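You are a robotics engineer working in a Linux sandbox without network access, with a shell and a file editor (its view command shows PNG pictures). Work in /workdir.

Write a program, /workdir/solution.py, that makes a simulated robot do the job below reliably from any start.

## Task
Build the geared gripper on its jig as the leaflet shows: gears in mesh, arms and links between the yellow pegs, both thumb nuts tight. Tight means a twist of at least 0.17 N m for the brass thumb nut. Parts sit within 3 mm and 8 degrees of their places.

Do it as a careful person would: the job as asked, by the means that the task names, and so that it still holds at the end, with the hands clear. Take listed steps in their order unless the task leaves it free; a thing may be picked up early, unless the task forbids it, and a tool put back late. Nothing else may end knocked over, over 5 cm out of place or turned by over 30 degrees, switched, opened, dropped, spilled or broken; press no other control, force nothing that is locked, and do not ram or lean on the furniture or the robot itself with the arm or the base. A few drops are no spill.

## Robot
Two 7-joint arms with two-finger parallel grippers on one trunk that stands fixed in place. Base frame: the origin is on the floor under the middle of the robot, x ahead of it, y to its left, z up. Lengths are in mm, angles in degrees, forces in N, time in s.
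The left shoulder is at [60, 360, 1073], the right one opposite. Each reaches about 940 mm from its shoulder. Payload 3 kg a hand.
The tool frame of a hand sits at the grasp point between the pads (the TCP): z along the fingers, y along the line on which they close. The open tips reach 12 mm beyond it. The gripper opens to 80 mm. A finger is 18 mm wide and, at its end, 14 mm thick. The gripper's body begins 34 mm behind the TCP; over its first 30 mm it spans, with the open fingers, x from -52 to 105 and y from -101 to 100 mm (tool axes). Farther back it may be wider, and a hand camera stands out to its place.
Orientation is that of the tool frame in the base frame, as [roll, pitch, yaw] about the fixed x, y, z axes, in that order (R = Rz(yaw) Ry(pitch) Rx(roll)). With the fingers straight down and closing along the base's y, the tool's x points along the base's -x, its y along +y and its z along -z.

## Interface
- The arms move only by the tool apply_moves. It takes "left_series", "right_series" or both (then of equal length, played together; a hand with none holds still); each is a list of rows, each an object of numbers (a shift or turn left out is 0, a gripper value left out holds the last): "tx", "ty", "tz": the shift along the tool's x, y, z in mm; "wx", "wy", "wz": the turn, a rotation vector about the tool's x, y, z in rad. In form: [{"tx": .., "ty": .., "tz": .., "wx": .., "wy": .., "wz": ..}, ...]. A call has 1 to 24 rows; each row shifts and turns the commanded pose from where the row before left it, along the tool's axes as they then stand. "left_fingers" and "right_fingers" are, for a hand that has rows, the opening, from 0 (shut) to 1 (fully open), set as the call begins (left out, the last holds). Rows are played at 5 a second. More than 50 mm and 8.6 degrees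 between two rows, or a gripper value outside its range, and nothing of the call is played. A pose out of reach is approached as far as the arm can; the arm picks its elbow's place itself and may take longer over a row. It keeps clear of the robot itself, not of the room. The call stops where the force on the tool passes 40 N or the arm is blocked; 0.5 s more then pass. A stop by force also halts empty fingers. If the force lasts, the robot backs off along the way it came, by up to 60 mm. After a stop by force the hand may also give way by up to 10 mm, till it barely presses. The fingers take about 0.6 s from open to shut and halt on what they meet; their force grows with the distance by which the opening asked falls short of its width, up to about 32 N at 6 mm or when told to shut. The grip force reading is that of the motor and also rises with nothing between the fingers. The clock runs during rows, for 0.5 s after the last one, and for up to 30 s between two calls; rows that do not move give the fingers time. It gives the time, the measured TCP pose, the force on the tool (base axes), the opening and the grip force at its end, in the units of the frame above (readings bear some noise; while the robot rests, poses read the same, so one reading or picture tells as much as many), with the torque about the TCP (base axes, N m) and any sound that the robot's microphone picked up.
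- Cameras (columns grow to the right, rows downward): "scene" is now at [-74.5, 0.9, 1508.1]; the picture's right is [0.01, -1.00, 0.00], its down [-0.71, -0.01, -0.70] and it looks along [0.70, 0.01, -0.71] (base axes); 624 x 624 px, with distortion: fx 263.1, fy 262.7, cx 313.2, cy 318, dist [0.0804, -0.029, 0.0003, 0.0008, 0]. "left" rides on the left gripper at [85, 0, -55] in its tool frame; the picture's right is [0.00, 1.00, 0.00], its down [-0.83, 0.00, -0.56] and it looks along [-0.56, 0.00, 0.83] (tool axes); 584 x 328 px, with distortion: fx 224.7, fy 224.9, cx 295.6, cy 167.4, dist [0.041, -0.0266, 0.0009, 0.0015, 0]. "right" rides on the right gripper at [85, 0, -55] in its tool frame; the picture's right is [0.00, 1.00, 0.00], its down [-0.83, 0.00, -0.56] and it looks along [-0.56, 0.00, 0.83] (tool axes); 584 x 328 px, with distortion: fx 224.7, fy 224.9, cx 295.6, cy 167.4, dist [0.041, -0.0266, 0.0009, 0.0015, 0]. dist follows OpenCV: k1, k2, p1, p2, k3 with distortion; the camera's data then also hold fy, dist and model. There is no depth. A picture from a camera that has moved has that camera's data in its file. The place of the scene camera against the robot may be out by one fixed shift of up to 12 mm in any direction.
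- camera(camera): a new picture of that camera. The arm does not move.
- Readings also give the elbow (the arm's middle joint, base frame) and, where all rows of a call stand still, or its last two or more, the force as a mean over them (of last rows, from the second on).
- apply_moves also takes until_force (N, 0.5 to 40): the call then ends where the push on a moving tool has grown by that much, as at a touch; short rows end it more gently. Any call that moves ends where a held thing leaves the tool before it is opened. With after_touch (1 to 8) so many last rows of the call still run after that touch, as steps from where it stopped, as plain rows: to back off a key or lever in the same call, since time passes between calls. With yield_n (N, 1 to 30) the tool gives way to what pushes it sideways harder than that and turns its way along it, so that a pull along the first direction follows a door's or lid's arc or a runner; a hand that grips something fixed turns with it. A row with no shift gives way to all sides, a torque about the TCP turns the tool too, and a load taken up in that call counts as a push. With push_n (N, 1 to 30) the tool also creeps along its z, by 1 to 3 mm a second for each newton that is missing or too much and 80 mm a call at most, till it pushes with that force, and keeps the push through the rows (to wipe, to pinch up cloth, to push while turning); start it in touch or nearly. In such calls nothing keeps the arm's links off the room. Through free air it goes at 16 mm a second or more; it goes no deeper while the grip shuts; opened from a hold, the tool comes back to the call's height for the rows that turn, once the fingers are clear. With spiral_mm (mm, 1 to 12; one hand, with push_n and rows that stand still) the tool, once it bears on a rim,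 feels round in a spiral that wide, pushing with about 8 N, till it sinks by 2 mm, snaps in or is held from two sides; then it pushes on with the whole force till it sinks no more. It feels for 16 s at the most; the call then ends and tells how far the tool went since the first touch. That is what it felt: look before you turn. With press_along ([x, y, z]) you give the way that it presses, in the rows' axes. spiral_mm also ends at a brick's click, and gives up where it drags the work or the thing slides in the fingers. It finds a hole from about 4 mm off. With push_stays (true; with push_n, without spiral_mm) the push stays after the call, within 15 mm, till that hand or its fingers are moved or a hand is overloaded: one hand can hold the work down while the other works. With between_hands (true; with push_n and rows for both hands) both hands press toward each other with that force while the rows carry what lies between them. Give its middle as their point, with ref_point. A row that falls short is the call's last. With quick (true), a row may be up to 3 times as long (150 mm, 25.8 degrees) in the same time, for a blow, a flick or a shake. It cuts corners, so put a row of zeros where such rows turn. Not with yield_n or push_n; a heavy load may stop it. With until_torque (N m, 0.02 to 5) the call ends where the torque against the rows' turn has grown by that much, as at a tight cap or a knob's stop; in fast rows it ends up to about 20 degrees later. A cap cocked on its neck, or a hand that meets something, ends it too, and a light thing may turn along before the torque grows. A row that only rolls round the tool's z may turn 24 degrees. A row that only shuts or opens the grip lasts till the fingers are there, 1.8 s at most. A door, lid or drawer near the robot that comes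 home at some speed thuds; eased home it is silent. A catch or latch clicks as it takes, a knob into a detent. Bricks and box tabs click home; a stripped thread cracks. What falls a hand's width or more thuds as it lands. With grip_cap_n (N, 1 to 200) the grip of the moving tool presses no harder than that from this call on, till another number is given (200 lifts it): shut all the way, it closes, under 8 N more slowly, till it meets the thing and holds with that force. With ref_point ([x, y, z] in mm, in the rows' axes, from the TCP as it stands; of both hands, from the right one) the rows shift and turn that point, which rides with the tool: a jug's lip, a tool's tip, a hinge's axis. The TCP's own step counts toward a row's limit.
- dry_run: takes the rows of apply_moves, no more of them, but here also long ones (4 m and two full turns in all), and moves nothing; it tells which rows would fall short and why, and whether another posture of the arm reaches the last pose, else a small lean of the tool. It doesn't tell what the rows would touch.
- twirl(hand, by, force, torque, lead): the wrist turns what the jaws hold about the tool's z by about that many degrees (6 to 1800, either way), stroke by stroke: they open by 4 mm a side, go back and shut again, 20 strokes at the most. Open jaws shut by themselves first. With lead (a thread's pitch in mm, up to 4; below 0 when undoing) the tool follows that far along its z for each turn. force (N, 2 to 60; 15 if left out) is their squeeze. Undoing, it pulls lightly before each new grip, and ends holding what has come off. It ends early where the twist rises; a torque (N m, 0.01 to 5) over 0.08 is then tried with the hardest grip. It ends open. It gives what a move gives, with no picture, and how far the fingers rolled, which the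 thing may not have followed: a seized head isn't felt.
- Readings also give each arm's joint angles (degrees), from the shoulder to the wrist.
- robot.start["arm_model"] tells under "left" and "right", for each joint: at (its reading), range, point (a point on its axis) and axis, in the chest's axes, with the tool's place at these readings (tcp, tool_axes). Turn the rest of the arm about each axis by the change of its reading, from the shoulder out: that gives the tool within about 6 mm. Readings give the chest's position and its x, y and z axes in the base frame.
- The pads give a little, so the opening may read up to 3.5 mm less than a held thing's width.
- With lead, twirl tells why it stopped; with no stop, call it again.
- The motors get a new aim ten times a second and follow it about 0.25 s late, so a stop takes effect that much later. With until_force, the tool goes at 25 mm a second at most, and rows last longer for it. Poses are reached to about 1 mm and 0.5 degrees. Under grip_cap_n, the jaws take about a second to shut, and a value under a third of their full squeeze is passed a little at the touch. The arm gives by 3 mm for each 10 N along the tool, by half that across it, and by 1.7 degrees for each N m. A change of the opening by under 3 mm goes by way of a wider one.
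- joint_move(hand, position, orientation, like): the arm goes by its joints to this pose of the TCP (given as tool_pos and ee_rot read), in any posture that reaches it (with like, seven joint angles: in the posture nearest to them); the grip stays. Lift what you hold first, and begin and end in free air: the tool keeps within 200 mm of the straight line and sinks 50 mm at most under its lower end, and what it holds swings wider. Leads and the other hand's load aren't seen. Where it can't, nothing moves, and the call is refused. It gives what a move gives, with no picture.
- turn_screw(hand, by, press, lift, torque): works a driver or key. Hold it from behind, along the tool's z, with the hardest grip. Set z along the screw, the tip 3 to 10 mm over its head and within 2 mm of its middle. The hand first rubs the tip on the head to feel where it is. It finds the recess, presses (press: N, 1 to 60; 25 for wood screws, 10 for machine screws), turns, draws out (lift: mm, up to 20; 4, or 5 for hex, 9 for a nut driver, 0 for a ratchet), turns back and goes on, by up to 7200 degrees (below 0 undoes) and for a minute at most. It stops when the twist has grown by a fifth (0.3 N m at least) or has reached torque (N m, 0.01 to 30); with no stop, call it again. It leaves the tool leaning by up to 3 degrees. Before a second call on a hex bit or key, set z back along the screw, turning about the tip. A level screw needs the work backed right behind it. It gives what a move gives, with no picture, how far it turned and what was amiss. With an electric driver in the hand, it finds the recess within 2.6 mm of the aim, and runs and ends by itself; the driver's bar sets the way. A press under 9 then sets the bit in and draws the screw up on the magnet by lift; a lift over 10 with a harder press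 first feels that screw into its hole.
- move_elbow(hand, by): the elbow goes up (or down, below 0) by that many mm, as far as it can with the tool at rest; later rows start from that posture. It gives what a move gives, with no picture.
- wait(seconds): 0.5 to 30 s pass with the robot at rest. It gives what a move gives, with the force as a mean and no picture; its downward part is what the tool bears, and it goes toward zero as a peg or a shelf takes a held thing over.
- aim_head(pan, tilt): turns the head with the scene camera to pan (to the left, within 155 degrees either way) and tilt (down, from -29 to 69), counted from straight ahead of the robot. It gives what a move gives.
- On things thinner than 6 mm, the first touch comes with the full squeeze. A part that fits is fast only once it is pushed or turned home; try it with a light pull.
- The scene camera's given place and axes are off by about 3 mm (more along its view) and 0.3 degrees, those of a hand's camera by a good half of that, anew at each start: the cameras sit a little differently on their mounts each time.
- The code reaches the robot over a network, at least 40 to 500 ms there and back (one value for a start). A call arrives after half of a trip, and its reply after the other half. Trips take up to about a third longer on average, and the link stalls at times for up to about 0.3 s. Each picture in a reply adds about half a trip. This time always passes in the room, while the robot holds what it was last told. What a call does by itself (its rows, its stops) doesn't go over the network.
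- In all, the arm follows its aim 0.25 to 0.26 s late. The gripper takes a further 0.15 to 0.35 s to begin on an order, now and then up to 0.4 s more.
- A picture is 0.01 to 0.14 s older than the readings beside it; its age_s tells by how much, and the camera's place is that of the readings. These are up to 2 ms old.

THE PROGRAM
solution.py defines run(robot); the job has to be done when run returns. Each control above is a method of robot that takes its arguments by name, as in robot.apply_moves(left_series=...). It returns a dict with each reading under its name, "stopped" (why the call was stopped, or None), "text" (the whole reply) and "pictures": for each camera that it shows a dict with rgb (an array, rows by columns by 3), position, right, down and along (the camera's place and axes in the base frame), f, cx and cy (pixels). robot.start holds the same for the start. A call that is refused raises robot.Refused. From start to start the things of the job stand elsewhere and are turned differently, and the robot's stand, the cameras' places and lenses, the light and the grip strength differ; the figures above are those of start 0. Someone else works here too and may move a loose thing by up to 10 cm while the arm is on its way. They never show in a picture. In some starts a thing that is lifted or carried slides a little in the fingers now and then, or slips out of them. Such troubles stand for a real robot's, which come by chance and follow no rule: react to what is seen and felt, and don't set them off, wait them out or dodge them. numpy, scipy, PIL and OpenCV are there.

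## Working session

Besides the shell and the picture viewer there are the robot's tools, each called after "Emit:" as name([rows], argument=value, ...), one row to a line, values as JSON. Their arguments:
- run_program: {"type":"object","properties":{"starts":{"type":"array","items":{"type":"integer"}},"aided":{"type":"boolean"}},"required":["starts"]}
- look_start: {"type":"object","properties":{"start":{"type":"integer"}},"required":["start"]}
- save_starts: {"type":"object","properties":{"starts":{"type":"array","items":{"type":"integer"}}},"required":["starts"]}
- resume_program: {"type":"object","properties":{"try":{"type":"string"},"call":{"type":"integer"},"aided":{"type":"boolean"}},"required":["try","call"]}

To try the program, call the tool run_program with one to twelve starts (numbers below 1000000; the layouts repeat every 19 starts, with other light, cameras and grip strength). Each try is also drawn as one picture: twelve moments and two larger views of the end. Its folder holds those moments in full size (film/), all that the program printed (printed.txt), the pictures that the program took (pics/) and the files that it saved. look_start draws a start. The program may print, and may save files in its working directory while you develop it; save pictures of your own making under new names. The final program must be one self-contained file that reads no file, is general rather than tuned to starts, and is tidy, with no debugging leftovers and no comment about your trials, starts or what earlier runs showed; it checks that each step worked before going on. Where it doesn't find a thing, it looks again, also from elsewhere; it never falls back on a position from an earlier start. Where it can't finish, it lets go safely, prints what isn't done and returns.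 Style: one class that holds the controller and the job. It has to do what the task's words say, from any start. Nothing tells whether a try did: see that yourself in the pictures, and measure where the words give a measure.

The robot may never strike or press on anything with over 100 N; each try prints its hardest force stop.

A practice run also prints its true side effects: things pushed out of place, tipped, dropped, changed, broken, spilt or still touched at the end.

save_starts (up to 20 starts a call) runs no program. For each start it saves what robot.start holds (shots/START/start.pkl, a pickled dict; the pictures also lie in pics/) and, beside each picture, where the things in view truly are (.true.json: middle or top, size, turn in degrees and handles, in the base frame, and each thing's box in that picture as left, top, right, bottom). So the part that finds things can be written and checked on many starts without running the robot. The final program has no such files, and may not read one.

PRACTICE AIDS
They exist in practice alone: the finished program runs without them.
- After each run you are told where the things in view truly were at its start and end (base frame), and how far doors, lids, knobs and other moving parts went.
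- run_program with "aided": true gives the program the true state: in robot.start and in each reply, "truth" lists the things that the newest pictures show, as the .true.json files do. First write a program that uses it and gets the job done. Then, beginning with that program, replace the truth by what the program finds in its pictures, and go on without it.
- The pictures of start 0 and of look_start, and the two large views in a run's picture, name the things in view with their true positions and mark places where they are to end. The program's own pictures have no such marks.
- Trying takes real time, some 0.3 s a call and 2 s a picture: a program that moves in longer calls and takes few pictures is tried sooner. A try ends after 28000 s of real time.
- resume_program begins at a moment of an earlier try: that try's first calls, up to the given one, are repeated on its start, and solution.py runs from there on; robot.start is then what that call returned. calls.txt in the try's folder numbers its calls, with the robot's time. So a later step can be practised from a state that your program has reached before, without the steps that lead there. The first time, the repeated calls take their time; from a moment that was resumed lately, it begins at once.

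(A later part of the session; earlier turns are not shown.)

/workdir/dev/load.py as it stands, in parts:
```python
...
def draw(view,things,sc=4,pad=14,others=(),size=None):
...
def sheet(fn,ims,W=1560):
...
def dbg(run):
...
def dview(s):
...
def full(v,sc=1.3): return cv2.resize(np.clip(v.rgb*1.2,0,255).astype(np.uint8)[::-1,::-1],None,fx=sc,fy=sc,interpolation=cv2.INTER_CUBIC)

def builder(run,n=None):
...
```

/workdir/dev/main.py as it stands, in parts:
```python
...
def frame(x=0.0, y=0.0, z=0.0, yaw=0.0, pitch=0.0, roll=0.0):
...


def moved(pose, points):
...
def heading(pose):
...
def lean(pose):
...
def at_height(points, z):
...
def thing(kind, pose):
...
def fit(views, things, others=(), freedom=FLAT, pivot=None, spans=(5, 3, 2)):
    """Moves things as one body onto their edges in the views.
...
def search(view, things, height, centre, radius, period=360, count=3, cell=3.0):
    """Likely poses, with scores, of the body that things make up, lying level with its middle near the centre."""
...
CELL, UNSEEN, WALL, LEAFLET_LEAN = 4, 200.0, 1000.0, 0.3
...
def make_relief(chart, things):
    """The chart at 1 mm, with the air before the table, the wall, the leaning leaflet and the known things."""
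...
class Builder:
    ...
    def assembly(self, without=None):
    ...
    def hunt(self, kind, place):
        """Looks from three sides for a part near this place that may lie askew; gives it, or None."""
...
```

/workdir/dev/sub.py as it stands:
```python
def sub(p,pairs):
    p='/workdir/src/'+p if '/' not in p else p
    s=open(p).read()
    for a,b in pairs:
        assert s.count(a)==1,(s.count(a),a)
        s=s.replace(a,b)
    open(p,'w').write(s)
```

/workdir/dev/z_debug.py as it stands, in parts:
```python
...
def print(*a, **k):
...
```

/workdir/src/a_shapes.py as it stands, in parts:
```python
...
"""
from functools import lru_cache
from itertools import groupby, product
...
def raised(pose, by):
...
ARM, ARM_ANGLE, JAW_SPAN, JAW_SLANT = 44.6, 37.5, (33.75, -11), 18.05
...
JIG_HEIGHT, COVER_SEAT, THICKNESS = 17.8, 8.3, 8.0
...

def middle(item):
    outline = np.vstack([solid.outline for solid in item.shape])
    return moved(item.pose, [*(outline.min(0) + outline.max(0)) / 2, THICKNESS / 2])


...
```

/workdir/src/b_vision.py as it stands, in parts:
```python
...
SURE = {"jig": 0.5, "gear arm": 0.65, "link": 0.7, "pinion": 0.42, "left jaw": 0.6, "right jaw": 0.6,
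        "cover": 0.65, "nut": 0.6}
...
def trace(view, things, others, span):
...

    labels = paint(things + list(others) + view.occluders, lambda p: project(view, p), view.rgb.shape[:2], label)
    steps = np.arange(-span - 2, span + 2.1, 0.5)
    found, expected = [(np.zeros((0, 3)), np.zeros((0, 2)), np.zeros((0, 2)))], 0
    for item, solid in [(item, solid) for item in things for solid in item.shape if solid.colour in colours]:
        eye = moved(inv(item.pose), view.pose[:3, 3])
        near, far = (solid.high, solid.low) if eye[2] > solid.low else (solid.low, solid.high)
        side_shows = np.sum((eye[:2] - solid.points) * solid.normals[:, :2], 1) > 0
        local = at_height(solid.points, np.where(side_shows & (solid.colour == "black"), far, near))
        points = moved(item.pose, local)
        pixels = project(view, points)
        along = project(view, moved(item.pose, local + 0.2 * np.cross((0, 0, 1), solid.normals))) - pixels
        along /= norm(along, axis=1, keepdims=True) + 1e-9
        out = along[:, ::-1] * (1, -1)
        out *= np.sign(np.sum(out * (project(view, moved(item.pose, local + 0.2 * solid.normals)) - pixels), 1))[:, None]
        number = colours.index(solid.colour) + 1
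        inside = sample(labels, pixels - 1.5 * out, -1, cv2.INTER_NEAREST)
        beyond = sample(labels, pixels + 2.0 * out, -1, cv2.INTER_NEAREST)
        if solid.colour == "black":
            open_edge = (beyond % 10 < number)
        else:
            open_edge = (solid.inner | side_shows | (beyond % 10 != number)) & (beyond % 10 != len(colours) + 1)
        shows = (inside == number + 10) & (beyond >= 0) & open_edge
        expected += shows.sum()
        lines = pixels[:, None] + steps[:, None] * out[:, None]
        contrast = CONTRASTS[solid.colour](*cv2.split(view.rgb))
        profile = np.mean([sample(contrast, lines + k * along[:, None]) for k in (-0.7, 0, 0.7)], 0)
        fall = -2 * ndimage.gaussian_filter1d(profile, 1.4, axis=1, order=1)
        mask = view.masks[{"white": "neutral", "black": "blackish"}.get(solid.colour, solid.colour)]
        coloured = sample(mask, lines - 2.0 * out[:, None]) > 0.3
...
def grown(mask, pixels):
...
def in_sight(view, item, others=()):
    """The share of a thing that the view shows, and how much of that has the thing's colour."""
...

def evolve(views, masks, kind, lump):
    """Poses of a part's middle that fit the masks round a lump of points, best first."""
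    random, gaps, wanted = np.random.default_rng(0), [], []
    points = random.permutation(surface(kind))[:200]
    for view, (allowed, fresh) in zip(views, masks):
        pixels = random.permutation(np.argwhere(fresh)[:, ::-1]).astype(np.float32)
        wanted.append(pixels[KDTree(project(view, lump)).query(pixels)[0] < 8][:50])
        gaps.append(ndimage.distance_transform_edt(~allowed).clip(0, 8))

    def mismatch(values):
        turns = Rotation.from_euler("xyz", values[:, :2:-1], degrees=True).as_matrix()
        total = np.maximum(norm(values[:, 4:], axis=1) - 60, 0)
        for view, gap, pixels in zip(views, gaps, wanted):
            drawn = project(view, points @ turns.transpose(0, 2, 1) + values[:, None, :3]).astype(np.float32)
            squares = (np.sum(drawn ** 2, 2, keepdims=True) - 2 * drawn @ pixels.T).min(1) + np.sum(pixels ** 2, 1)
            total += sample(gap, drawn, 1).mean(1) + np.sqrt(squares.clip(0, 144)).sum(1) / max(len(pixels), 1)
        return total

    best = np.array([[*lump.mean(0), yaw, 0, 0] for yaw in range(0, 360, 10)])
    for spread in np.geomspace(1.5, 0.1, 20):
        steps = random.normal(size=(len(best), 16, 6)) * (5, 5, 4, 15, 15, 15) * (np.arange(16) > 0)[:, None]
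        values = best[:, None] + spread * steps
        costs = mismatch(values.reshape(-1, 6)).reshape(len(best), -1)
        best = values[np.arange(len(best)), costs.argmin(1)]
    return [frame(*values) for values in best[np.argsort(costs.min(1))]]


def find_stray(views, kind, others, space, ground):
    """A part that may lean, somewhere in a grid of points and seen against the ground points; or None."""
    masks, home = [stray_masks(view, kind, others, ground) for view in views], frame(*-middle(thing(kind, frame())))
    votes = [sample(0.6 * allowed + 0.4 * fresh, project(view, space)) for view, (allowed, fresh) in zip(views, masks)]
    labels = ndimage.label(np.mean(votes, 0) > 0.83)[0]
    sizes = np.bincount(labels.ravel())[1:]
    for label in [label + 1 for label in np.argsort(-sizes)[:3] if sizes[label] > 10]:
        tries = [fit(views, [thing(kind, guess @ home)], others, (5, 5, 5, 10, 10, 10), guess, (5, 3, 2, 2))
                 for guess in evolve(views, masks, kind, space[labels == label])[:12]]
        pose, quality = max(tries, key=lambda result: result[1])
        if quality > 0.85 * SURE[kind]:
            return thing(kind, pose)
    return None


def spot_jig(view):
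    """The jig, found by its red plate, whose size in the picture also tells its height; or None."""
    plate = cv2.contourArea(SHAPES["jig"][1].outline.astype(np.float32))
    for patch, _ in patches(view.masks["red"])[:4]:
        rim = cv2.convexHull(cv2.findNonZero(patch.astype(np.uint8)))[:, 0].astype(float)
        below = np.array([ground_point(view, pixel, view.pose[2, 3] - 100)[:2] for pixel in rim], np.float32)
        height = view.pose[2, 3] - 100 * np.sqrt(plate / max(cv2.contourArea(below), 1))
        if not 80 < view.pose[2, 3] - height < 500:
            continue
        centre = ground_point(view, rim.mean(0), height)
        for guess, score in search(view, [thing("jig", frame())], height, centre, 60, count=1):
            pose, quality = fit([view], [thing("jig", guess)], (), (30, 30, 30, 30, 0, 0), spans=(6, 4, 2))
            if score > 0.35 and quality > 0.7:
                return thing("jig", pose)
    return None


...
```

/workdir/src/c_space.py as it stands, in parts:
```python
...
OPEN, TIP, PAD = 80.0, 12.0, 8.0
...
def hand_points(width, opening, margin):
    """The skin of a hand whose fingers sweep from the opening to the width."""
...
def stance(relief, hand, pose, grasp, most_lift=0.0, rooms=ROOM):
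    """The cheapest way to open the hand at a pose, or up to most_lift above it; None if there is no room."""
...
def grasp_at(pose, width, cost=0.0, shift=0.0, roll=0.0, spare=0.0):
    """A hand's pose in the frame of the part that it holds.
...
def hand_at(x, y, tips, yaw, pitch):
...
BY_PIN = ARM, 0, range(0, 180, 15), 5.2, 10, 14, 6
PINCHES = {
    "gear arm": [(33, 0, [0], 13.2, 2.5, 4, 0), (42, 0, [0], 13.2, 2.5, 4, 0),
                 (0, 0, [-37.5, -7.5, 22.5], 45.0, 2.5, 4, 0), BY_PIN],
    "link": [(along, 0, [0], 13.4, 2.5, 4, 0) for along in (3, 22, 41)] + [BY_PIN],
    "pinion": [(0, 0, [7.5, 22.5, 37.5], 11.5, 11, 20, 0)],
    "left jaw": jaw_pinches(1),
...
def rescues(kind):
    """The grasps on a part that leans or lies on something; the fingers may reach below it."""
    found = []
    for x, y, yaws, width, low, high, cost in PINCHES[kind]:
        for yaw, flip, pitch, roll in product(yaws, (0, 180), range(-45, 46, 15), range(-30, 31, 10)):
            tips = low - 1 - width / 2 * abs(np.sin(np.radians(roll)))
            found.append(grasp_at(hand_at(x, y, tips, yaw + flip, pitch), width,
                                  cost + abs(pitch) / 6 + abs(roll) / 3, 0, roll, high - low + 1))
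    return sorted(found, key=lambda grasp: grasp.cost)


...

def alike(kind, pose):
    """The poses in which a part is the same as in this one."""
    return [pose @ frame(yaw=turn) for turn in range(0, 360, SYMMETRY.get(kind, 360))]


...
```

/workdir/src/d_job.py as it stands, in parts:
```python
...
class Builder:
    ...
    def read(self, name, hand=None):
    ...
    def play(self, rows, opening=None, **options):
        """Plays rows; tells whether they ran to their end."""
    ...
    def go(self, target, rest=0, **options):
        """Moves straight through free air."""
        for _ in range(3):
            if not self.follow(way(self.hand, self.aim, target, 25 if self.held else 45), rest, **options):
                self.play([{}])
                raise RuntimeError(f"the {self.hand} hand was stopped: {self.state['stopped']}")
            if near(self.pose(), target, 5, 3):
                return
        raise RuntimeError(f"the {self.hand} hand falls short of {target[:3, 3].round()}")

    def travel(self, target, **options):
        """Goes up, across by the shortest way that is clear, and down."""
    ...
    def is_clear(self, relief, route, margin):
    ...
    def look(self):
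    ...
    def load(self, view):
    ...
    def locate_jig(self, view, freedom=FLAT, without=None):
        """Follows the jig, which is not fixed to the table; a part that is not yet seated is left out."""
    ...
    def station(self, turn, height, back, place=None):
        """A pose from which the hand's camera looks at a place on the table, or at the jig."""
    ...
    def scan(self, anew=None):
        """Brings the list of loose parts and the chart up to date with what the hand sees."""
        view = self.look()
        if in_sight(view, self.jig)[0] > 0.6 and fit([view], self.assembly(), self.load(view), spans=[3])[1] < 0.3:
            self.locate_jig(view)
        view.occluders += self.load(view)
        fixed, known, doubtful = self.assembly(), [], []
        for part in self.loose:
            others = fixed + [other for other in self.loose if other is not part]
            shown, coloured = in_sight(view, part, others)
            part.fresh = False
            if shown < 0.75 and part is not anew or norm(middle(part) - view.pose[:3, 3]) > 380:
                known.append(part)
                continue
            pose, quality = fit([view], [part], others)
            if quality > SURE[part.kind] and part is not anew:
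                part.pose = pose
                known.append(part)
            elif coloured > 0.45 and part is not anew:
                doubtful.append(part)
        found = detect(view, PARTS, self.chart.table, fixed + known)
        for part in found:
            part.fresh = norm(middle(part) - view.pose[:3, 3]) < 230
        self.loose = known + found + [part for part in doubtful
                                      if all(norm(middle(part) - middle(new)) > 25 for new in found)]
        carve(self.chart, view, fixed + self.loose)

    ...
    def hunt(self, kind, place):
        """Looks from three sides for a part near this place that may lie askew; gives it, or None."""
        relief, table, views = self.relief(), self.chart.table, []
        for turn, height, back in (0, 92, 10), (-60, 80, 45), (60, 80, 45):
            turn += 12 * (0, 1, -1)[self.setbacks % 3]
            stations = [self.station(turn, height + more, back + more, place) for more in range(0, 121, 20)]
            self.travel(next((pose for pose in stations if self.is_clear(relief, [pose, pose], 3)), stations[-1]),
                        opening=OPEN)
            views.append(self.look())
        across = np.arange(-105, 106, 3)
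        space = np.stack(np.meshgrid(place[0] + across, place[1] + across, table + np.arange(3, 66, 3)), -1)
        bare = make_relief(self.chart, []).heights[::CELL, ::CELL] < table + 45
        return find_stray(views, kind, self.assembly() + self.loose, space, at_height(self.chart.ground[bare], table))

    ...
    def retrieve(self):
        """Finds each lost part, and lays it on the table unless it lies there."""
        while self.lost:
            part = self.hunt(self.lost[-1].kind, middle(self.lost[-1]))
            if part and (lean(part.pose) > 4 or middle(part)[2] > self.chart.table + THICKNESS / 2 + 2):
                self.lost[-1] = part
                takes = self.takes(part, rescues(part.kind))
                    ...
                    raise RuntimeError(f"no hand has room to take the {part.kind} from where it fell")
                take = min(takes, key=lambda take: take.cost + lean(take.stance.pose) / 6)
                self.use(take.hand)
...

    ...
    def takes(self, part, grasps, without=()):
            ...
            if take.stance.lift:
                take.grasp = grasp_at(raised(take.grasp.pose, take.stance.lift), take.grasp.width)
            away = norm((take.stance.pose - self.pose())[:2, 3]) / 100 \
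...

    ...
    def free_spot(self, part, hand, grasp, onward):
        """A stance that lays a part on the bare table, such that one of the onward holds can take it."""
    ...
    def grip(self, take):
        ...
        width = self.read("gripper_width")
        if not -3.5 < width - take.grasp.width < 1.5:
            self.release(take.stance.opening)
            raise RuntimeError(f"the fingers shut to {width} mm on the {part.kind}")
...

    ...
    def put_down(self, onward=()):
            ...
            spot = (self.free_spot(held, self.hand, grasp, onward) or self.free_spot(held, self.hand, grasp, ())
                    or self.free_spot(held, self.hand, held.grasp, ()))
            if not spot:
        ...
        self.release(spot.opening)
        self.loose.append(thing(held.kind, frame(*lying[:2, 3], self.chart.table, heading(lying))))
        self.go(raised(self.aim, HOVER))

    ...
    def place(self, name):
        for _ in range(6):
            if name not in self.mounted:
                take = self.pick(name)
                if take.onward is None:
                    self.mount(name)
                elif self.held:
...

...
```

```bash
cd /workdir/dev; cat > st.py <<'E'
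from load import *
import re
from multiprocessing import Pool
cv2.setNumThreads(1)
TN={'link': 'straight link', 'pinion': 'drive pinion', 'cover': 'cover plate', 'nut': 'brass thumb nut'}
def tmid(item):
    P=np.vstack([at_height(s.outline,z) for s in item.shape for z in (s.low,s.high)]); return moved(item.pose,(P.min(0)+P.max(0))/2)
def setup(run,ns):
    D=dbg(run); V=[dview(D[n]) for n in ns]; b=builder(run,ns[-1]); b.setbacks=0
    it=iter(V); b.look=lambda:next(it); b.travel=lambda *a,**k:None; b.is_clear=lambda *a:True
    return D,V,b
def case(a):
    run,ns,kind,spot=a; D,V,b=setup(run,ns)
    t0=time.time(); r=b.hunt(kind,np.array(spot)); dt=time.time()-t0
    T=[t for n in ns for t in D[n]['truth'] or [] if t['name']==TN.get(kind,kind)]
    t=min(T,key=lambda t:norm(np.array(t['centre'][:2])-(spot[:2] if r is None else tmid(r)[:2])),default=dict(centre=None,yaw=0,tilt=0))
    if r is None: return f'{run} {ns} {kind} {dt:.0f}s NONE | {t["centre"]} {t["tilt"]}',[]
    others=b.assembly()+b.loose; q=fit(V,[r],others,spans=[2])[1]; err=norm(tmid(r)-t['centre'])
    return f"{run} {ns[-1]} {kind} {dt:.0f}s q {q:.2f} mid {tmid(r).round()} h {heading(r.pose):.0f} lean {lean(r.pose):.0f} | {t['centre']} {t['yaw']} {t['tilt']} {'BAD' if err>3.5 or abs(lean(r.pose)-t['tilt'])>6 else ''}",[draw(x,[r],3,10,others) for x in V]
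def last3(run,a,b): return [n for n in dbg(run) if a<=n<=b][-3:]
def cases(pat):
    C=[]
    for r in sorted(glob.glob('/workdir/runs/%s*'%pat)):
        name=r.split('/')[-1]; seen=set()
        for l in open(r+'/log.txt'):
            m=re.search(r"DROP (.*?) (\d+) (\d+) spot \[(.*?)\].*STRAY",l)
            if m: C.append((name,last3(name,int(m[2]),int(m[3])),m[1],eval(m[4])))
            m=re.search(r"HUNT (.*?) \[(.*?)\]",l)
            if m: spot=eval(m[2])
            m=re.search(r"#(\d+)\] HUNTED (.*?) (\[|None)",l)
            if m and l[-30:] not in seen: seen.add(l[-30:]); C.append((name,last3(name,0,int(m[1])),m[2],spot))
    return C
if __name__=='__main__':
    C=[c for p in sys.argv[1].split(',') for c in cases(p) if len(sys.argv)<3 or re.search(sys.argv[2],f'{c[0]} {c[1][-1]} {c[2]}')]
    ims=[]
    for s,im in Pool(2).imap(case,C): print(s,flush=True); ims+=im
    if ims: sheet('/tmp/a.png',ims)
E
cat > t3.py <<'E'
from st import *
ims=[]
for run,n in (('022_start3',465),('022_start6',553),('022_start10',286),('022_start10',306),('022_start6',287)):
    D=dbg(run); ims+=[full(dview(D[k]),0.88) for k in last3(run,0,n)]
sheet('/tmp/b.png',ims)
E
python t3.py; time python st.py 021,022
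```

```text
021_start0 283 nut 6s q 0.95 mid [695. -10. 767.] h 173 lean 17 | [695.0, -11.0, 767.0] -176.0 20 
021_start0 320 nut 6s q 0.97 mid [695. -10. 767.] h -146 lean 18 | [695.0, -11.0, 767.0] -176.0 20 
021_start15 183 nut 5s q 0.75 mid [649.  27. 774.] h 22 lean 1 | [649.0, 26.0, 773.0] -16.0 0 
021_start17 315 nut 5s q 1.00 mid [611. -16. 766.] h -83 lean 13 | [612.0, -15.0, 766.0] -169.0 13 
021_start17 338 nut 4s q 0.99 mid [611. -15. 766.] h -154 lean 11 | [612.0, -15.0, 766.0] -169.0 13 
021_start3 174 nut 6s q 0.97 mid [676. -10. 766.] h 109 lean 13 | [676.0, -10.0, 766.0] 161.0 14 
021_start3 229 right jaw 8s q 0.91 mid [752. -85. 777.] h -17 lean 0 | [752.0, -85.0, 777.0] -107.0 0 
021_start3 [246, 249, 251] left jaw 7s NONE | [755.0, -105.0, 778.0] 37
021_start3 288 link 11s q 0.73 mid [726. -84. 780.] h 172 lean 44 | [725.0, -84.0, 780.0] -8.0 44 
021_start3 [305, 308, 310] nut 5s NONE | [670.0, -10.0, 767.0] 40
021_start6 191 nut 5s q 0.94 mid [671. 107. 755.] h -16 lean 0 | [672.0, 107.0, 755.0] 147.0 0 
022_start0 87 gear arm 6s q 0.83 mid [736.  -8. 770.] h 166 lean 10 | [736.0, -7.0, 770.0] 166.0 11 
022_start10 85 gear arm 6s q 0.96 mid [693.  28. 750.] h -13 lean 0 | [693.0, 27.0, 750.0] -13.0 0 
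022_start10 157 gear arm 5s q 0.95 mid [680. -98. 769.] h -1 lean 4 | [680.0, -99.0, 770.0] -1.0 4 
022_start10 221 pinion 6s q 0.91 mid [ 649. -111.  770.] h 122 lean 1 | [649.0, -111.0, 771.0] -58.0 0 
022_start10 286 link 5s q 0.62 mid [755. -77. 771.] h 12 lean 9 | [754.0, -72.0, 763.0] -168.0 120 BAD
022_start10 306 link 14s q 0.68 mid [ 848. -152.  746.] h 90 lean 43 | [754.0, -68.0, 764.0] -168.0 90 BAD
022_start3 85 gear arm 6s q 0.98 mid [698.  31. 750.] h -153 lean 0 | [698.0, 30.0, 750.0] -153.0 0 
022_start3 154 gear arm 7s q 0.93 mid [ 657. -119.  768.] h -55 lean 1 | [657.0, -120.0, 768.0] -55.0 1 
022_start3 228 pinion 5s q 0.79 mid [ 713. -345.  753.] h 83 lean 0 | [713.0, -346.0, 753.0] 84.0 0 
022_start3 269 pinion 6s q 0.82 mid [609. -55. 753.] h 27 lean 1 | [608.0, -55.0, 753.0] 163.0 0 
022_start3 317 link 4s q 0.98 mid [702. -85. 776.] h 20 lean 1 | [702.0, -85.0, 776.0] 20.0 0 
022_start3 402 link 13s q 0.99 mid [ 757. -112.  768.] h 120 lean 1 | [757.0, -112.0, 768.0] 120.0 1 
022_start3 [460, 463, 465] left jaw 13s NONE | [751.0, -98.0, 774.0] 90
022_start6 86 gear arm 7s q 0.92 mid [619.  78. 749.] h -17 lean 0 | [619.0, 79.0, 750.0] -17.0 0 
022_start6 155 gear arm 6s q 0.91 mid [619.  33. 774.] h -4 lean 15 | [620.0, 34.0, 775.0] -4.0 15 
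022_start6 237 pinion 6s q 0.91 mid [ 579. -100.  753.] h 74 lean 0 | [580.0, -100.0, 753.0] 29.0 0 
022_start6 287 link 10s q 0.90 mid [685.  20. 769.] h 16 lean 30 | [686.0, 20.0, 770.0] 16.0 32 
022_start6 406 link 6s q 0.96 mid [725. -23. 767.] h -78 lean 3 | [726.0, -23.0, 768.0] -77.0 0 
022_start6 473 left jaw 6s q 0.72 mid [711. -37. 777.] h -6 lean 12 | [711.0, -37.0, 777.0] -96.0 13 
022_start6 [548, 551, 553] right jaw 13s NONE | [700.0, -40.0, 773.0] 91
real	2m0.251s
user	3m8.406s
sys	0m36.549s
```

View /tmp/b.png

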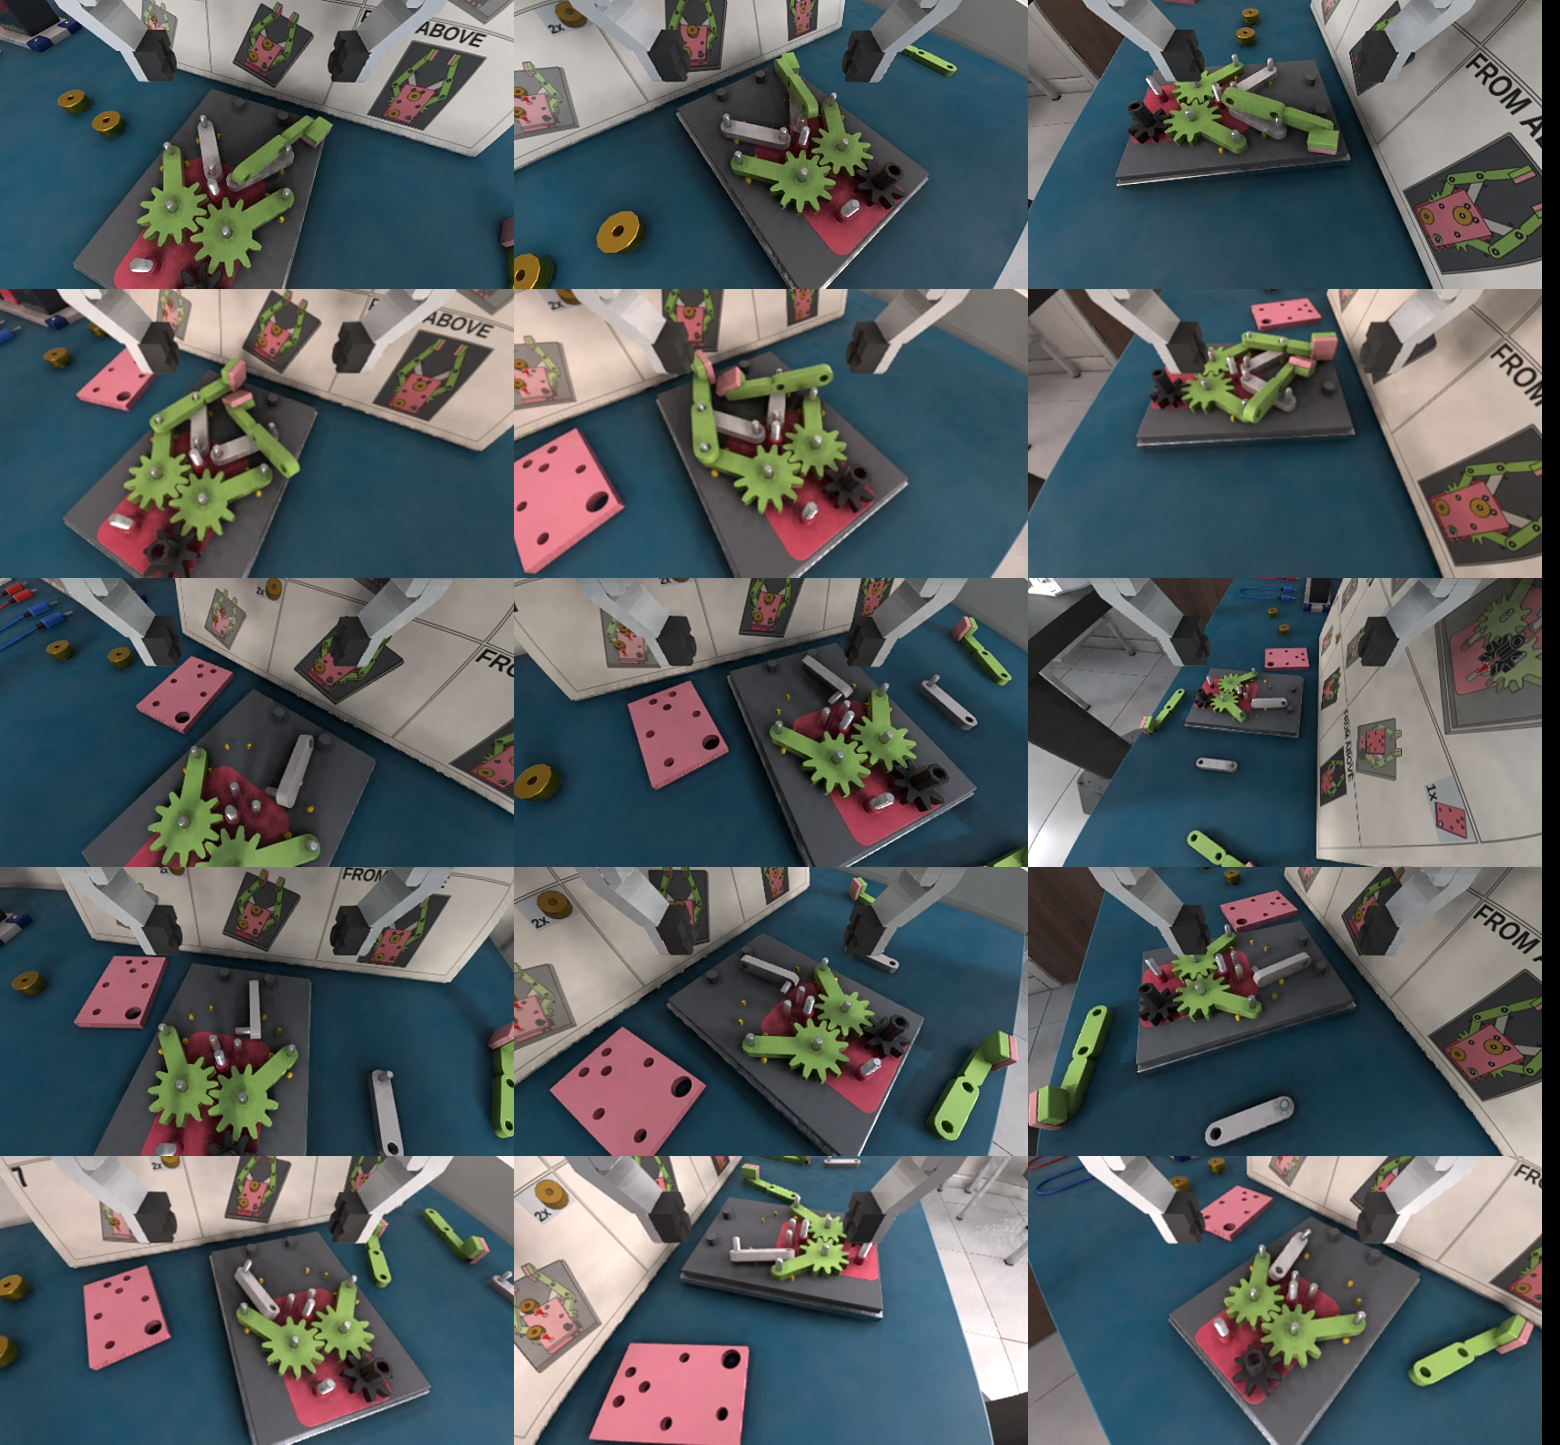

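```bash
cd /workdir/dev; cp -r ../src ../src_022; cat > e.py <<'E'
from sub import sub
sub('b_vision.py',[
("""        local = at_height(solid.points, np.where(side_shows & (solid.colour == "black"), far, near))
""","""        whole = solid.colour == "black" or lean(item.pose) > 50
        local = at_height(solid.points, np.where(side_shows & whole, far, near))
"""),
("""        if solid.colour == "black":
            open_edge = (beyond % 10 < number)
        else:
""","""        if whole:
            open_edge = (beyond % 10 < len(colours) + 1) & (beyond % 10 != number)
        else:
"""),
("def evolve(views, masks, kind, lump):","def evolve(views, masks, kind, lump, rolls):"),
("""        total = np.maximum(norm(values[:, 4:], axis=1) - 60, 0)
""","""        total = np.maximum(np.hypot(values[:, 4], np.abs(values[:, 5]) - abs(rolls[0])) - 55, 0)
"""),
("""    best = np.array([[*lump.mean(0), yaw, 0, 0] for yaw in range(0, 360, 10)])
""","""    best = np.array([[*lump.mean(0), yaw, 0, rolls[number % 2]] for number, yaw in enumerate(range(0, 360, 10))])
"""),
("""    for label in [label + 1 for label in np.argsort(-sizes)[:3] if sizes[label] > 10]:
        tries = [fit(views, [thing(kind, guess @ home)], others, (5, 5, 5, 10, 10, 10), guess, (5, 3, 2, 2))
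                 for guess in evolve(views, masks, kind, space[labels == label])[:12]]
        pose, quality = max(tries, key=lambda result: result[1])
        if quality > 0.85 * SURE[kind]:
            return thing(kind, pose)
    return None
""","""    find_stray.dbg = []
    for label, rolls in product([label + 1 for label in np.argsort(-sizes)[:3] if sizes[label] > 10], ((0, 0), (90, -90))):
        guesses = evolve(views, masks, kind, space[labels == label], rolls)
        tries = [(*fit(views, [thing(kind, guess @ home)], others, (5, 5, 5, 10, 10, 10), guess, (5, 3, 2, 2)), c, guess @ home)
                 for guess, c in guesses[:12]]
        find_stray.dbg.append((label, rolls[0], tries))
    if not find_stray.dbg: return None
    return thing(kind, max([t for d in find_stray.dbg for t in d[2]], key=lambda t: t[1])[0])
"""),
("    return [frame(*values) for values in best[np.argsort(costs.min(1))]]","    return [(frame(*values), c) for values, c in zip(best[np.argsort(costs.min(1))], np.sort(costs.min(1)))]"),
])
sub('d_job.py',[
("bare = make_relief(self.chart, []).heights[::CELL, ::CELL] < table + 45","bare = ~grown(make_relief(self.chart, []).heights[::CELL, ::CELL] > table + 45, 5)"),
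])
E
python e.py; python - <<'E'
s=open('st.py').read()
s=s.replace("else ''}\",[draw","else ''}\"+''.join(f'\\n      L{l} r{ro}: '+' '.join(f'q{q:.2f}/c{c:.1f}/l{lean(p):.0f}/e{norm(tmid(thing(kind,p))-t[chr(99)+\"entre\"]):.0f}' for p,q,c,g in [T_[0]]+sorted(T_,key=lambda t:-t[1])[:2]) for l,ro,T_ in getattr(find_stray,'dbg',[])),[draw")
open('st.py','w').write(s)
E
time python st.py 021,022 'jaw|link|nut|155|87|221'
```

```text
021_start0 283 nut 14s q 0.95 mid [695. -10. 767.] h 176 lean 18 | [695.0, -11.0, 767.0] -176.0 20 
      L1 r0: q0.95/c3.9/l18/e1 q0.96/c4.1/l18/e1 q0.96/c4.0/l17/e1
      L1 r90: q0.53/c4.0/l73/e2 q0.96/c4.2/l18/e1 q0.94/c4.1/l18/e1
021_start0 320 nut 26s q 0.96 mid [695. -10. 767.] h -13 lean 18 | [695.0, -11.0, 767.0] -176.0 20 
      L1 r0: q0.96/c3.7/l17/e1 q0.97/c3.8/l18/e1 q0.97/c3.8/l18/e1
      L1 r90: q0.55/c3.9/l72/e2 q0.97/c4.0/l18/e1 q0.97/c4.1/l18/e1
      L2 r0: q0.24/c4.7/l43/e58 q0.61/c5.0/l1/e57 q0.60/c5.0/l1/e57
      L2 r90: q0.29/c4.6/l30/e57 q0.72/c4.8/l138/e55 q0.65/c4.8/l94/e56
021_start15 183 nut 13s q 0.76 mid [649.  27. 774.] h -46 lean 1 | [649.0, 26.0, 773.0] -16.0 0 
      L1 r0: q0.75/c3.9/l0/e1 q0.77/c4.2/l1/e1 q0.75/c4.1/l0/e1
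      L1 r90: q0.42/c4.1/l92/e6 q0.44/c4.4/l72/e4 q0.43/c4.1/l88/e4
021_start17 315 nut 10s q 1.00 mid [611. -16. 766.] h -83 lean 13 | [612.0, -15.0, 766.0] -169.0 13 
      L1 r0: q1.00/c3.6/l13/e1 q1.00/c3.6/l13/e1 q1.00/c3.6/l12/e1
      L1 r90: q0.70/c3.6/l65/e3 q1.00/c3.6/l13/e1 q0.85/c3.7/l59/e2
021_start17 338 nut 22s q 0.99 mid [611. -15. 766.] h -154 lean 11 | [612.0, -15.0, 766.0] -169.0 13 
      L2 r0: q0.99/c3.8/l12/e1 q0.99/c3.8/l11/e1 q0.99/c3.9/l12/e1
      L2 r90: q0.63/c3.9/l65/e2 q0.99/c4.0/l13/e1 q0.85/c4.0/l121/e4
      L1 r0: q0.20/c4.8/l35/e59 q0.28/c4.9/l10/e57 q0.27/c4.8/l8/e57
      L1 r90: q0.35/c4.5/l99/e62 q0.38/c4.8/l100/e62 q0.37/c4.8/l99/e62
021_start3 174 nut 10s q 0.97 mid [676. -10. 766.] h 169 lean 12 | [676.0, -10.0, 766.0] 161.0 14 
      L3 r0: q0.97/c3.6/l12/e0 q0.98/c3.9/l12/e0 q0.97/c3.8/l13/e0
      L3 r90: q0.65/c3.9/l128/e5 q0.97/c4.0/l13/e0 q0.96/c4.1/l13/e0
021_start3 229 right jaw 26s q 0.91 mid [752. -85. 777.] h -17 lean 0 | [752.0, -85.0, 777.0] -107.0 0 
      L1 r0: q0.91/c6.8/l0/e1 q0.91/c6.8/l0/e1 q0.91/c6.9/l0/e1
      L1 r90: q0.20/c7.4/l84/e9 q0.91/c7.4/l0/e1 q0.32/c7.5/l107/e6
      L15 r0: q0.12/c7.2/l28/e44 q0.49/c7.4/l53/e36 q0.44/c7.2/l57/e40
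      L15 r90: q0.14/c6.6/l123/e38 q0.44/c6.7/l78/e42 q0.42/c6.7/l76/e45
021_start3 251 left jaw 13s q 0.39 mid [751. -94. 768.] h -35 lean 142 | [755.0, -105.0, 778.0] -80.0 37 BAD
      L1 r0: q0.18/c10.2/l41/e3 q0.27/c10.5/l36/e8 q0.27/c10.5/l35/e8
      L1 r90: q0.42/c10.1/l142/e15 q0.43/c10.1/l142/e15 q0.42/c10.1/l142/e15
021_start3 288 link 10s q 0.84 mid [725. -84. 780.] h -8 lean 44 | [725.0, -84.0, 780.0] -8.0 44 
      L3 r0: q0.49/c8.1/l33/e8 q0.84/c8.5/l44/e1 q0.84/c8.6/l44/e1
      L3 r90: q0.45/c7.8/l101/e8 q0.56/c8.0/l75/e11 q0.55/c7.8/l97/e6
021_start3 310 nut 10s q 0.28 mid [659. -24. 768.] h 38 lean 80 | [655.0, -27.0, 768.0] 126.0 40 BAD
      L4 r0: q0.21/c11.2/l27/e11 q0.23/c11.3/l32/e12 q0.21/c11.2/l27/e11
      L4 r90: q0.26/c11.4/l140/e11 q0.32/c11.6/l80/e5 q0.32/c11.5/l146/e6
021_start6 191 nut 11s q 0.94 mid [671. 107. 755.] h -16 lean 0 | [672.0, 107.0, 755.0] 147.0 0 
      L1 r0: q0.93/c3.1/l1/e1 q0.94/c3.2/l0/e1 q0.94/c3.1/l1/e1
      L1 r90: q0.45/c3.0/l102/e2 q0.93/c3.1/l1/e1 q0.52/c3.2/l62/e3
022_start0 87 gear arm 14s q 0.83 mid [736.  -8. 770.] h 166 lean 10 | [736.0, -7.0, 770.0] 166.0 11 
      L1 r0: q0.83/c5.5/l10/e1 q0.83/c5.6/l10/e1 q0.83/c5.6/l10/e1
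      L1 r90: q0.83/c6.8/l10/e1 q0.83/c6.9/l10/e1 q0.83/c6.8/l10/e1
022_start10 221 pinion 12s q 0.91 mid [ 649. -111.  770.] h 77 lean 1 | [649.0, -111.0, 771.0] -58.0 0 
      L1 r0: q0.85/c5.3/l4/e1 q0.91/c5.4/l1/e1 q0.88/c5.4/l1/e1
      L1 r90: q0.51/c5.7/l114/e15 q0.66/c5.9/l113/e15 q0.51/c5.7/l114/e15
022_start10 286 link 10s q 0.62 mid [755. -77. 771.] h 12 lean 9 | [754.0, -72.0, 763.0] -168.0 120 BAD
      L1 r0: q0.62/c6.0/l9/e9 q0.62/c6.1/l9/e9 q0.62/c6.1/l9/e9
      L1 r90: q0.44/c5.5/l109/e1 q0.48/c5.6/l72/e12 q0.44/c5.5/l109/e1
022_start10 306 link 20s q 0.51 mid [753. -72. 770.] h 12 lean 20 | [754.0, -68.0, 764.0] -168.0 90 BAD
      L1 r0: q0.36/c8.6/l21/e11 q0.46/c8.7/l20/e11 q0.42/c8.6/l21/e13
      L1 r90: q0.28/c8.2/l108/e13 q0.32/c8.2/l101/e12 q0.32/c8.3/l75/e15
      L2 r0: q0.43/c8.6/l21/e13 q0.51/c8.8/l20/e7 q0.51/c8.9/l20/e7
      L2 r90: q0.24/c8.7/l113/e10 q0.47/c9.3/l20/e11 q0.24/c8.7/l113/e10
022_start3 317 link 23s q 0.98 mid [702. -85. 776.] h 20 lean 1 | [702.0, -85.0, 776.0] 20.0 0 
      L2 r0: q0.98/c6.9/l1/e0 q0.98/c6.9/l1/e0 q0.98/c7.0/l1/e0
      L2 r90: q0.69/c6.4/l126/e8 q0.72/c6.7/l54/e6 q0.71/c6.7/l54/e6
      L1 r0: q0.98/c6.4/l1/e0 q0.98/c6.4/l1/e0 q0.98/c6.4/l1/e0
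      L1 r90: q0.61/c6.3/l113/e8 q0.72/c6.5/l54/e6 q0.70/c6.5/l126/e8
022_start3 402 link 9s q 0.69 mid [ 759. -109.  768.] h -58 lean 79 | [757.0, -112.0, 768.0] 120.0 1 BAD
      L1 r0: q0.34/c5.0/l45/e6 q0.41/c5.7/l45/e7 q0.39/c5.6/l41/e6
      L1 r90: q0.63/c4.8/l104/e7 q0.73/c5.3/l79/e4 q0.72/c5.1/l77/e5
022_start3 465 left jaw 22s q 0.69 mid [751. -97. 774.] h -22 lean 91 | [751.0, -98.0, 774.0] -22.0 90 
      L1 r0: q0.22/c8.3/l16/e14 q0.32/c8.6/l40/e7 q0.30/c8.5/l45/e8
      L1 r90: q0.70/c7.3/l91/e1 q0.71/c7.8/l91/e1 q0.71/c7.4/l91/e1
      L18 r0: q0.16/c6.9/l14/e68 q0.28/c6.9/l52/e47 q0.18/c7.6/l36/e47
      L18 r90: q0.27/c6.3/l118/e44 q0.42/c6.5/l118/e56 q0.40/c6.7/l89/e49
022_start6 155 gear arm 10s q 0.91 mid [619.  33. 774.] h -4 lean 15 | [620.0, 34.0, 775.0] -4.0 15 
      L2 r0: q0.91/c6.3/l15/e1 q0.91/c6.3/l15/e1 q0.91/c6.3/l15/e1
      L2 r90: q0.33/c6.9/l27/e3 q0.64/c7.1/l17/e1 q0.46/c7.8/l153/e18
022_start6 287 link 19s q 0.90 mid [685.  20. 769.] h 16 lean 30 | [686.0, 20.0, 770.0] 16.0 32 
      L2 r0: q0.90/c7.2/l30/e1 q0.90/c7.2/l30/e1 q0.90/c7.3/l30/e1
      L2 r90: q0.50/c6.7/l79/e5 q0.51/c6.8/l101/e9 q0.50/c6.7/l79/e5
      L1 r0: q0.00/c9.2/l51/e146 q0.05/c9.5/l54/e139 q0.00/c9.2/l51/e146
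      L1 r90: q0.00/c8.5/l101/e141 q0.07/c8.7/l102/e137 q0.02/c9.5/l51/e141
022_start6 406 link 11s q 0.95 mid [725. -23. 767.] h -78 lean 3 | [726.0, -23.0, 768.0] -77.0 0 
      L2 r0: q0.95/c4.8/l3/e2 q0.96/c4.9/l3/e2 q0.96/c4.8/l3/e2
      L2 r90: q0.00/c4.6/l66/e6 q0.00/c4.6/l66/e6 q0.00/c4.6/l65/e7
022_start6 473 left jaw 14s q 0.72 mid [711. -37. 777.] h -6 lean 12 | [711.0, -37.0, 777.0] -96.0 13 
      L1 r0: q0.72/c6.7/l12/e0 q0.72/c6.9/l12/e0 q0.72/c7.0/l12/e0
      L1 r90: q0.28/c7.3/l39/e5 q0.45/c7.8/l101/e6 q0.38/c7.7/l128/e8
022_start6 553 right jaw 25s q 0.74 mid [700. -41. 772.] h 61 lean 91 | [700.0, -40.0, 773.0] -121.0 91 
      L1 r0: q0.20/c7.2/l29/e13 q0.26/c7.2/l27/e13 q0.25/c7.2/l29/e13
      L1 r90: q0.74/c6.5/l91/e1 q0.75/c6.6/l91/e1 q0.74/c6.5/l91/e1
      L10 r0: q0.15/c6.7/l29/e18 q0.22/c8.8/l31/e25 q0.19/c8.4/l23/e21
      L10 r90: q0.16/c6.1/l90/e23 q0.23/c8.2/l115/e18 q0.22/c7.0/l81/e6
real	3m11.041s
user	4m45.156s
sys	1m8.342s
```

```bash
cd /workdir/dev; cat > e.py <<'E'
from sub import sub
s=open('../src/b_vision.py').read()
a=s.index("    find_stray.dbg = []"); b=s.index("def spot_jig")
s=s[:a]+'''    best, most = None, 0.85 * SURE[kind]
    for label, roll in product([label + 1 for label in np.argsort(-sizes)[:3] if sizes[label] > 10], (0, 90)):
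        for guess in evolve(views, masks, kind, space[labels == label], roll)[:12]:
            pose, quality = fit(views, [thing(kind, guess @ home)], others, (5, 5, 5, 10, 10, 10), guess, (5, 3, 2, 2))
            if quality > most and bottom(thing(kind, pose)) > ground[0, 2] - 3:
                best, most = thing(kind, pose), quality
        if most > 0.8:
            break
    return best


'''+s[b:]
open('../src/b_vision.py','w').write(s)
sub('b_vision.py',[
("def evolve(views, masks, kind, lump, rolls):","def evolve(views, masks, kind, lump, roll):"),
('''"""Poses of a part's middle that fit the masks round a lump of points, best first."""''','''"""Poses of a part's middle, rolled about so far either way, that fit the masks round a lump; best first."""'''),
("abs(rolls[0])) - 55","roll) - 55"),
("""    best = np.array([[*lump.mean(0), yaw, 0, rolls[number % 2]] for number, yaw in enumerate(range(0, 360, 10))])
""","""    best = np.array([[*lump.mean(0), 10 * number, 0, roll * (-1) ** number] for number in range(36)])
"""),
("    return [(frame(*values), c) for values, c in zip(best[np.argsort(costs.min(1))], np.sort(costs.min(1)))]","    return [frame(*values) for values in best[np.argsort(costs.min(1))]]"),
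])
sub('a_shapes.py',[
("""def middle(item):""","""def bottom(item):
    return min(moved(item.pose, solid.slices)[..., 2].min() for solid in item.shape)


def middle(item):"""),
])
sub('c_space.py',[
("""for along in (3, 22, 41)] + [BY_PIN],""","""for along in (3, 22, 41)]
    + [(ARM / 2, 0, [90], 58.0, 2.5, 4, 6), BY_PIN],"""),
('''    """The grasps on a part that leans or lies on something; the fingers may reach below it."""
    found = []
    for x, y, yaws, width, low, high, cost in PINCHES[kind]:
        for yaw, flip, pitch, roll in product(yaws, (0, 180), range(-45, 46, 15), range(-30, 31, 10)):
            tips = low - 1 - width / 2 * abs(np.sin(np.radians(roll)))
            found.append(grasp_at(hand_at(x, y, tips, yaw + flip, pitch), width,
                                  cost + abs(pitch) / 6 + abs(roll) / 3, 0, roll, high - low + 1))
''','''    """The grasps on a part that leans, lies on something or is on its side; the fingers may reach below it."""
    found = []
    for x, y, yaws, width, low, high, cost in PINCHES[kind]:
        for yaw, flip, pitch in product(yaws, (0, 180), range(-90, 91, 15)):
            price = cost + abs(pitch) / 6
            if abs(pitch) > 45:
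                found.append(grasp_at(frame(x, y, high + 2, yaw + flip, pitch) @ frame(z=PAD), width, price, spare=5))
                continue
            for roll in range(-30, 31, 10):
                tips = low - 1 - width / 2 * abs(np.sin(np.radians(roll)))
                found.append(grasp_at(hand_at(x, y, tips, yaw + flip, pitch), width, price + abs(roll) / 3,
                                      0, roll, high - low + 1))
            for side in (90, -90) if high < THICKNESS and width < 20 else ():
                across = frame(x, y, THICKNESS / 2, yaw + flip, 0, side) @ frame(pitch=pitch) @ frame(z=PAD)
                found.append(grasp_at(across, THICKNESS, price + 20, spare=5))
'''),
('''def alike(kind, pose):''','''def laying(held):
    """The grasp, on a level part in its place, that lays the held part on the table as level as the hand can."""
    options = []
    for pitch, roll in product(range(-45, 46, 5), range(-15, 16, 5)):
        tilt = frame(pitch=pitch, roll=roll)
        part = thing(held.kind, tilt @ held.offset)
        drop = max(0, bottom(part) + 0.3 - moved(tilt, hand_points(0, held.width + 12, 1.2))[:, 2].min())
        level = frame(*middle(part)[:2], bottom(part) - drop, heading(part.pose))
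        level = level @ frame(*-middle(thing(held.kind, frame()))[:2])
        options.append((lean(part.pose) + 3 * drop, grasp_at(inv(level) @ tilt, held.grasp.width)))
    return min(options, key=lambda option: option[0])[1]


def alike(kind, pose):'''),
])
sub('d_job.py',[
("bare = ~grown(make_relief(self.chart, []).heights[::CELL, ::CELL] > table + 45, 5)","bare = make_relief(self.chart, []).heights[::CELL, ::CELL] < table + 45"),
("""                self.play([{}])
                raise RuntimeError(f"the {self.hand} hand was stopped: {self.state['stopped']}")
""","""                reason = self.state["stopped"]
                self.play([{}])
                raise RuntimeError(f"the {self.hand} hand was stopped: {reason}")
"""),
("""        if in_sight(view, self.jig)[0] > 0.6 and fit([view], self.assembly(), self.load(view), spans=[3])[1] < 0.3:
            self.locate_jig(view)
""","""        if in_sight(view, self.jig)[0] > 0.8 and fit([view], self.assembly(), self.load(view), spans=[3])[1] < 0.3:
            with suppress(RuntimeError):
                self.locate_jig(view)
"""),
("""            stations = [self.station(turn, height + more, back + more, place) for more in range(0, 121, 20)]
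            self.travel(next((pose for pose in stations if self.is_clear(relief, [pose, pose], 3)), stations[-1]),
                        opening=OPEN)
            views.append(self.look())
""","""            stations = [frame(-more) @ self.station(turn, height + more, back, place) for more in range(0, 141, 20)]
            for pose in [pose for pose in stations if self.is_clear(relief, [pose, pose], 5)][:1]:
                self.travel(pose, opening=OPEN)
                views.append(self.look())
        if len(views) < 2:
            return None
"""),
('''        while self.lost:
            part = self.hunt(self.lost[-1].kind, middle(self.lost[-1]))
''','''        for _ in range(6):
            if not self.lost:
                return
            part = self.hunt(self.lost[-1].kind, middle(self.lost[-1]))
'''),
("take.cost + lean(take.stance.pose) / 6)","take.cost + lean(take.stance.pose) / 10)"),
("take.grasp = grasp_at(raised(take.grasp.pose, take.stance.lift), take.grasp.width)",
 "take.grasp = grasp_at(take.grasp.pose @ frame(*take.stance.lift * take.stance.pose[2, :3]), take.grasp.width)"),
("or self.free_spot(held, self.hand, held.grasp, ()))","or self.free_spot(held, self.hand, laying(held), ()))"),
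("""        self.loose.append(thing(held.kind, frame(*lying[:2, 3], self.chart.table, heading(lying))))
        self.go""","""        if lean(lying) > 12 or held.width < held.grasp.width - 3.5:
            self.lost.append(thing(held.kind, lying))
        else:
            self.loose.append(thing(held.kind, frame(*lying[:2, 3], self.chart.table, heading(lying))))
        self.go"""),
("        if not -3.5 < width - take.grasp.width < 1.5:\n","        if not -(take.grasp.width / 2 if self.lost else 3.5) < width - take.grasp.width < 1.5:\n"),
])
sub('a_shapes.py',[("from functools import lru_cache","from contextlib import suppress\nfrom functools import lru_cache")])
E
python e.py; cat > t3.py <<'E'
from st import *
def one(a):
    run,ns,kind,spot=a; D,V,b=setup(run,ns); part=b.hunt(kind,np.array(spot))
    if part is None: return f'{run} {ns[-1]} {kind} none'
    t0=time.time(); takes=b.takes(part,rescues(kind)); dt=time.time()-t0
    if not takes: return f'{run} {ns[-1]} {kind} lean {lean(part.pose):.0f} no takes'
    t=min(takes,key=lambda take: take.cost + lean(take.stance.pose) / 10)
    held=Record(kind=kind,width=t.grasp.width-1,grasp=t.grasp,offset=inv(t.stance.pose@inv(t.grasp.skew))@part.pose)
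    g=laying(held); sp=b.free_spot(held,t.hand,g,())
    out=f'{run} {ns[-1]} {kind} lean {lean(part.pose):.0f} {dt:.0f}s takes {len(takes)} w {t.grasp.width} hand lean {lean(t.stance.pose):.0f} cost {t.cost:.0f} lay: '+(f'hand {lean(sp.pose):.0f} part {lean(sp.pose@held.offset):.0f} bottom {bottom(thing(kind,sp.pose@held.offset))-b.chart.table:.1f}' if sp else 'none')
    if sp and lean(sp.pose@held.offset)>40:
        p=thing(kind,frame(*sp.pose[:2,3],0,heading(sp.pose@held.offset),0,90)); p.pose=raised(p.pose,b.chart.table-bottom(p))
        takes=b.takes(p,rescues(kind)); t=min(takes,key=lambda take: take.cost + lean(take.stance.pose) / 10)
        held=Record(kind=kind,width=t.grasp.width-1,grasp=t.grasp,offset=inv(t.stance.pose@inv(t.grasp.skew))@p.pose); sp=b.free_spot(held,t.hand,laying(held),())
        out+=f'\n    2nd: w {t.grasp.width} hand lean {lean(t.stance.pose):.0f} lift {t.stance.lift:.1f} lay: '+(f'hand {lean(sp.pose):.0f} part {lean(sp.pose@held.offset):.0f} bottom {bottom(thing(kind,sp.pose@held.offset))-b.chart.table:.1f}' if sp else 'none')
    return out
C=[c for p in ('021','022') for c in cases(p) if re.search('jaw|link|283|174|183',f'{c[0]} {c[1][-1]} {c[2]}')]
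for s in Pool(2).imap(one,C): print(s,flush=True)
E
time python t3.py
```

```text
021_start0 283 nut lean 17 3s takes 72 w 25.0 hand lean 17 cost 4 lay: hand 0 part 0 bottom 0.0
021_start15 183 nut lean 1 2s takes 120 w 25.0 hand lean 1 cost 1 lay: hand 0 part 0 bottom 0.0
021_start3 174 nut lean 13 3s takes 86 w 25.0 hand lean 13 cost 5 lay: hand 0 part 0 bottom 0.0
021_start3 229 right jaw lean 0 0s takes 69 w 13.0 hand lean 0 cost 1 lay: hand 0 part 0 bottom 0.0
021_start3 251 left jaw none
021_start3 288 link lean 44 1s takes 394 w 13.4 hand lean 34 cost 7 lay: hand 7 part 7 bottom 0.0
022_start10 286 link lean 9 1s takes 91 w 13.4 hand lean 9 cost 2 lay: hand 0 part 0 bottom 0.0
022_start10 306 link lean 44 no takes
022_start3 317 link lean 1 2s takes 596 w 58.0 hand lean 1 cost 7 lay: hand 0 part 0 bottom 0.0
022_start3 402 link lean 1 1s takes 475 w 5.2 hand lean 1 cost 7 lay: hand 0 part 0 bottom 0.0
022_start3 465 left jaw lean 91 1s takes 35 w 8.0 hand lean 9 cost 22 lay: hand 15 part 75 bottom 0.0
    2nd: w 8.0 hand lean 18 lift 0.0 lay: hand 15 part 75 bottom 0.0
022_start6 287 link lean 30 1s takes 254 w 5.2 hand lean 18 cost 10 lay: hand 15 part 0 bottom 0.0
022_start6 406 link lean 3 1s takes 220 w 5.2 hand lean 3 cost 7 lay: hand 0 part 0 bottom 0.0
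022_start6 473 left jaw lean 12 0s takes 154 w 15.2 hand lean 12 cost 1 lay: hand 0 part 0 bottom 0.0
022_start6 553 right jaw lean 91 0s takes 15 w 8.0 hand lean 3 cost 25 lay: hand 15 part 75 bottom -0.0
    2nd: w 21.8 hand lean 30 lift 0.0 lay: hand 41 part 21 bottom 0.0
real	2m7.531s
user	3m0.886s
sys	0m55.316s
```

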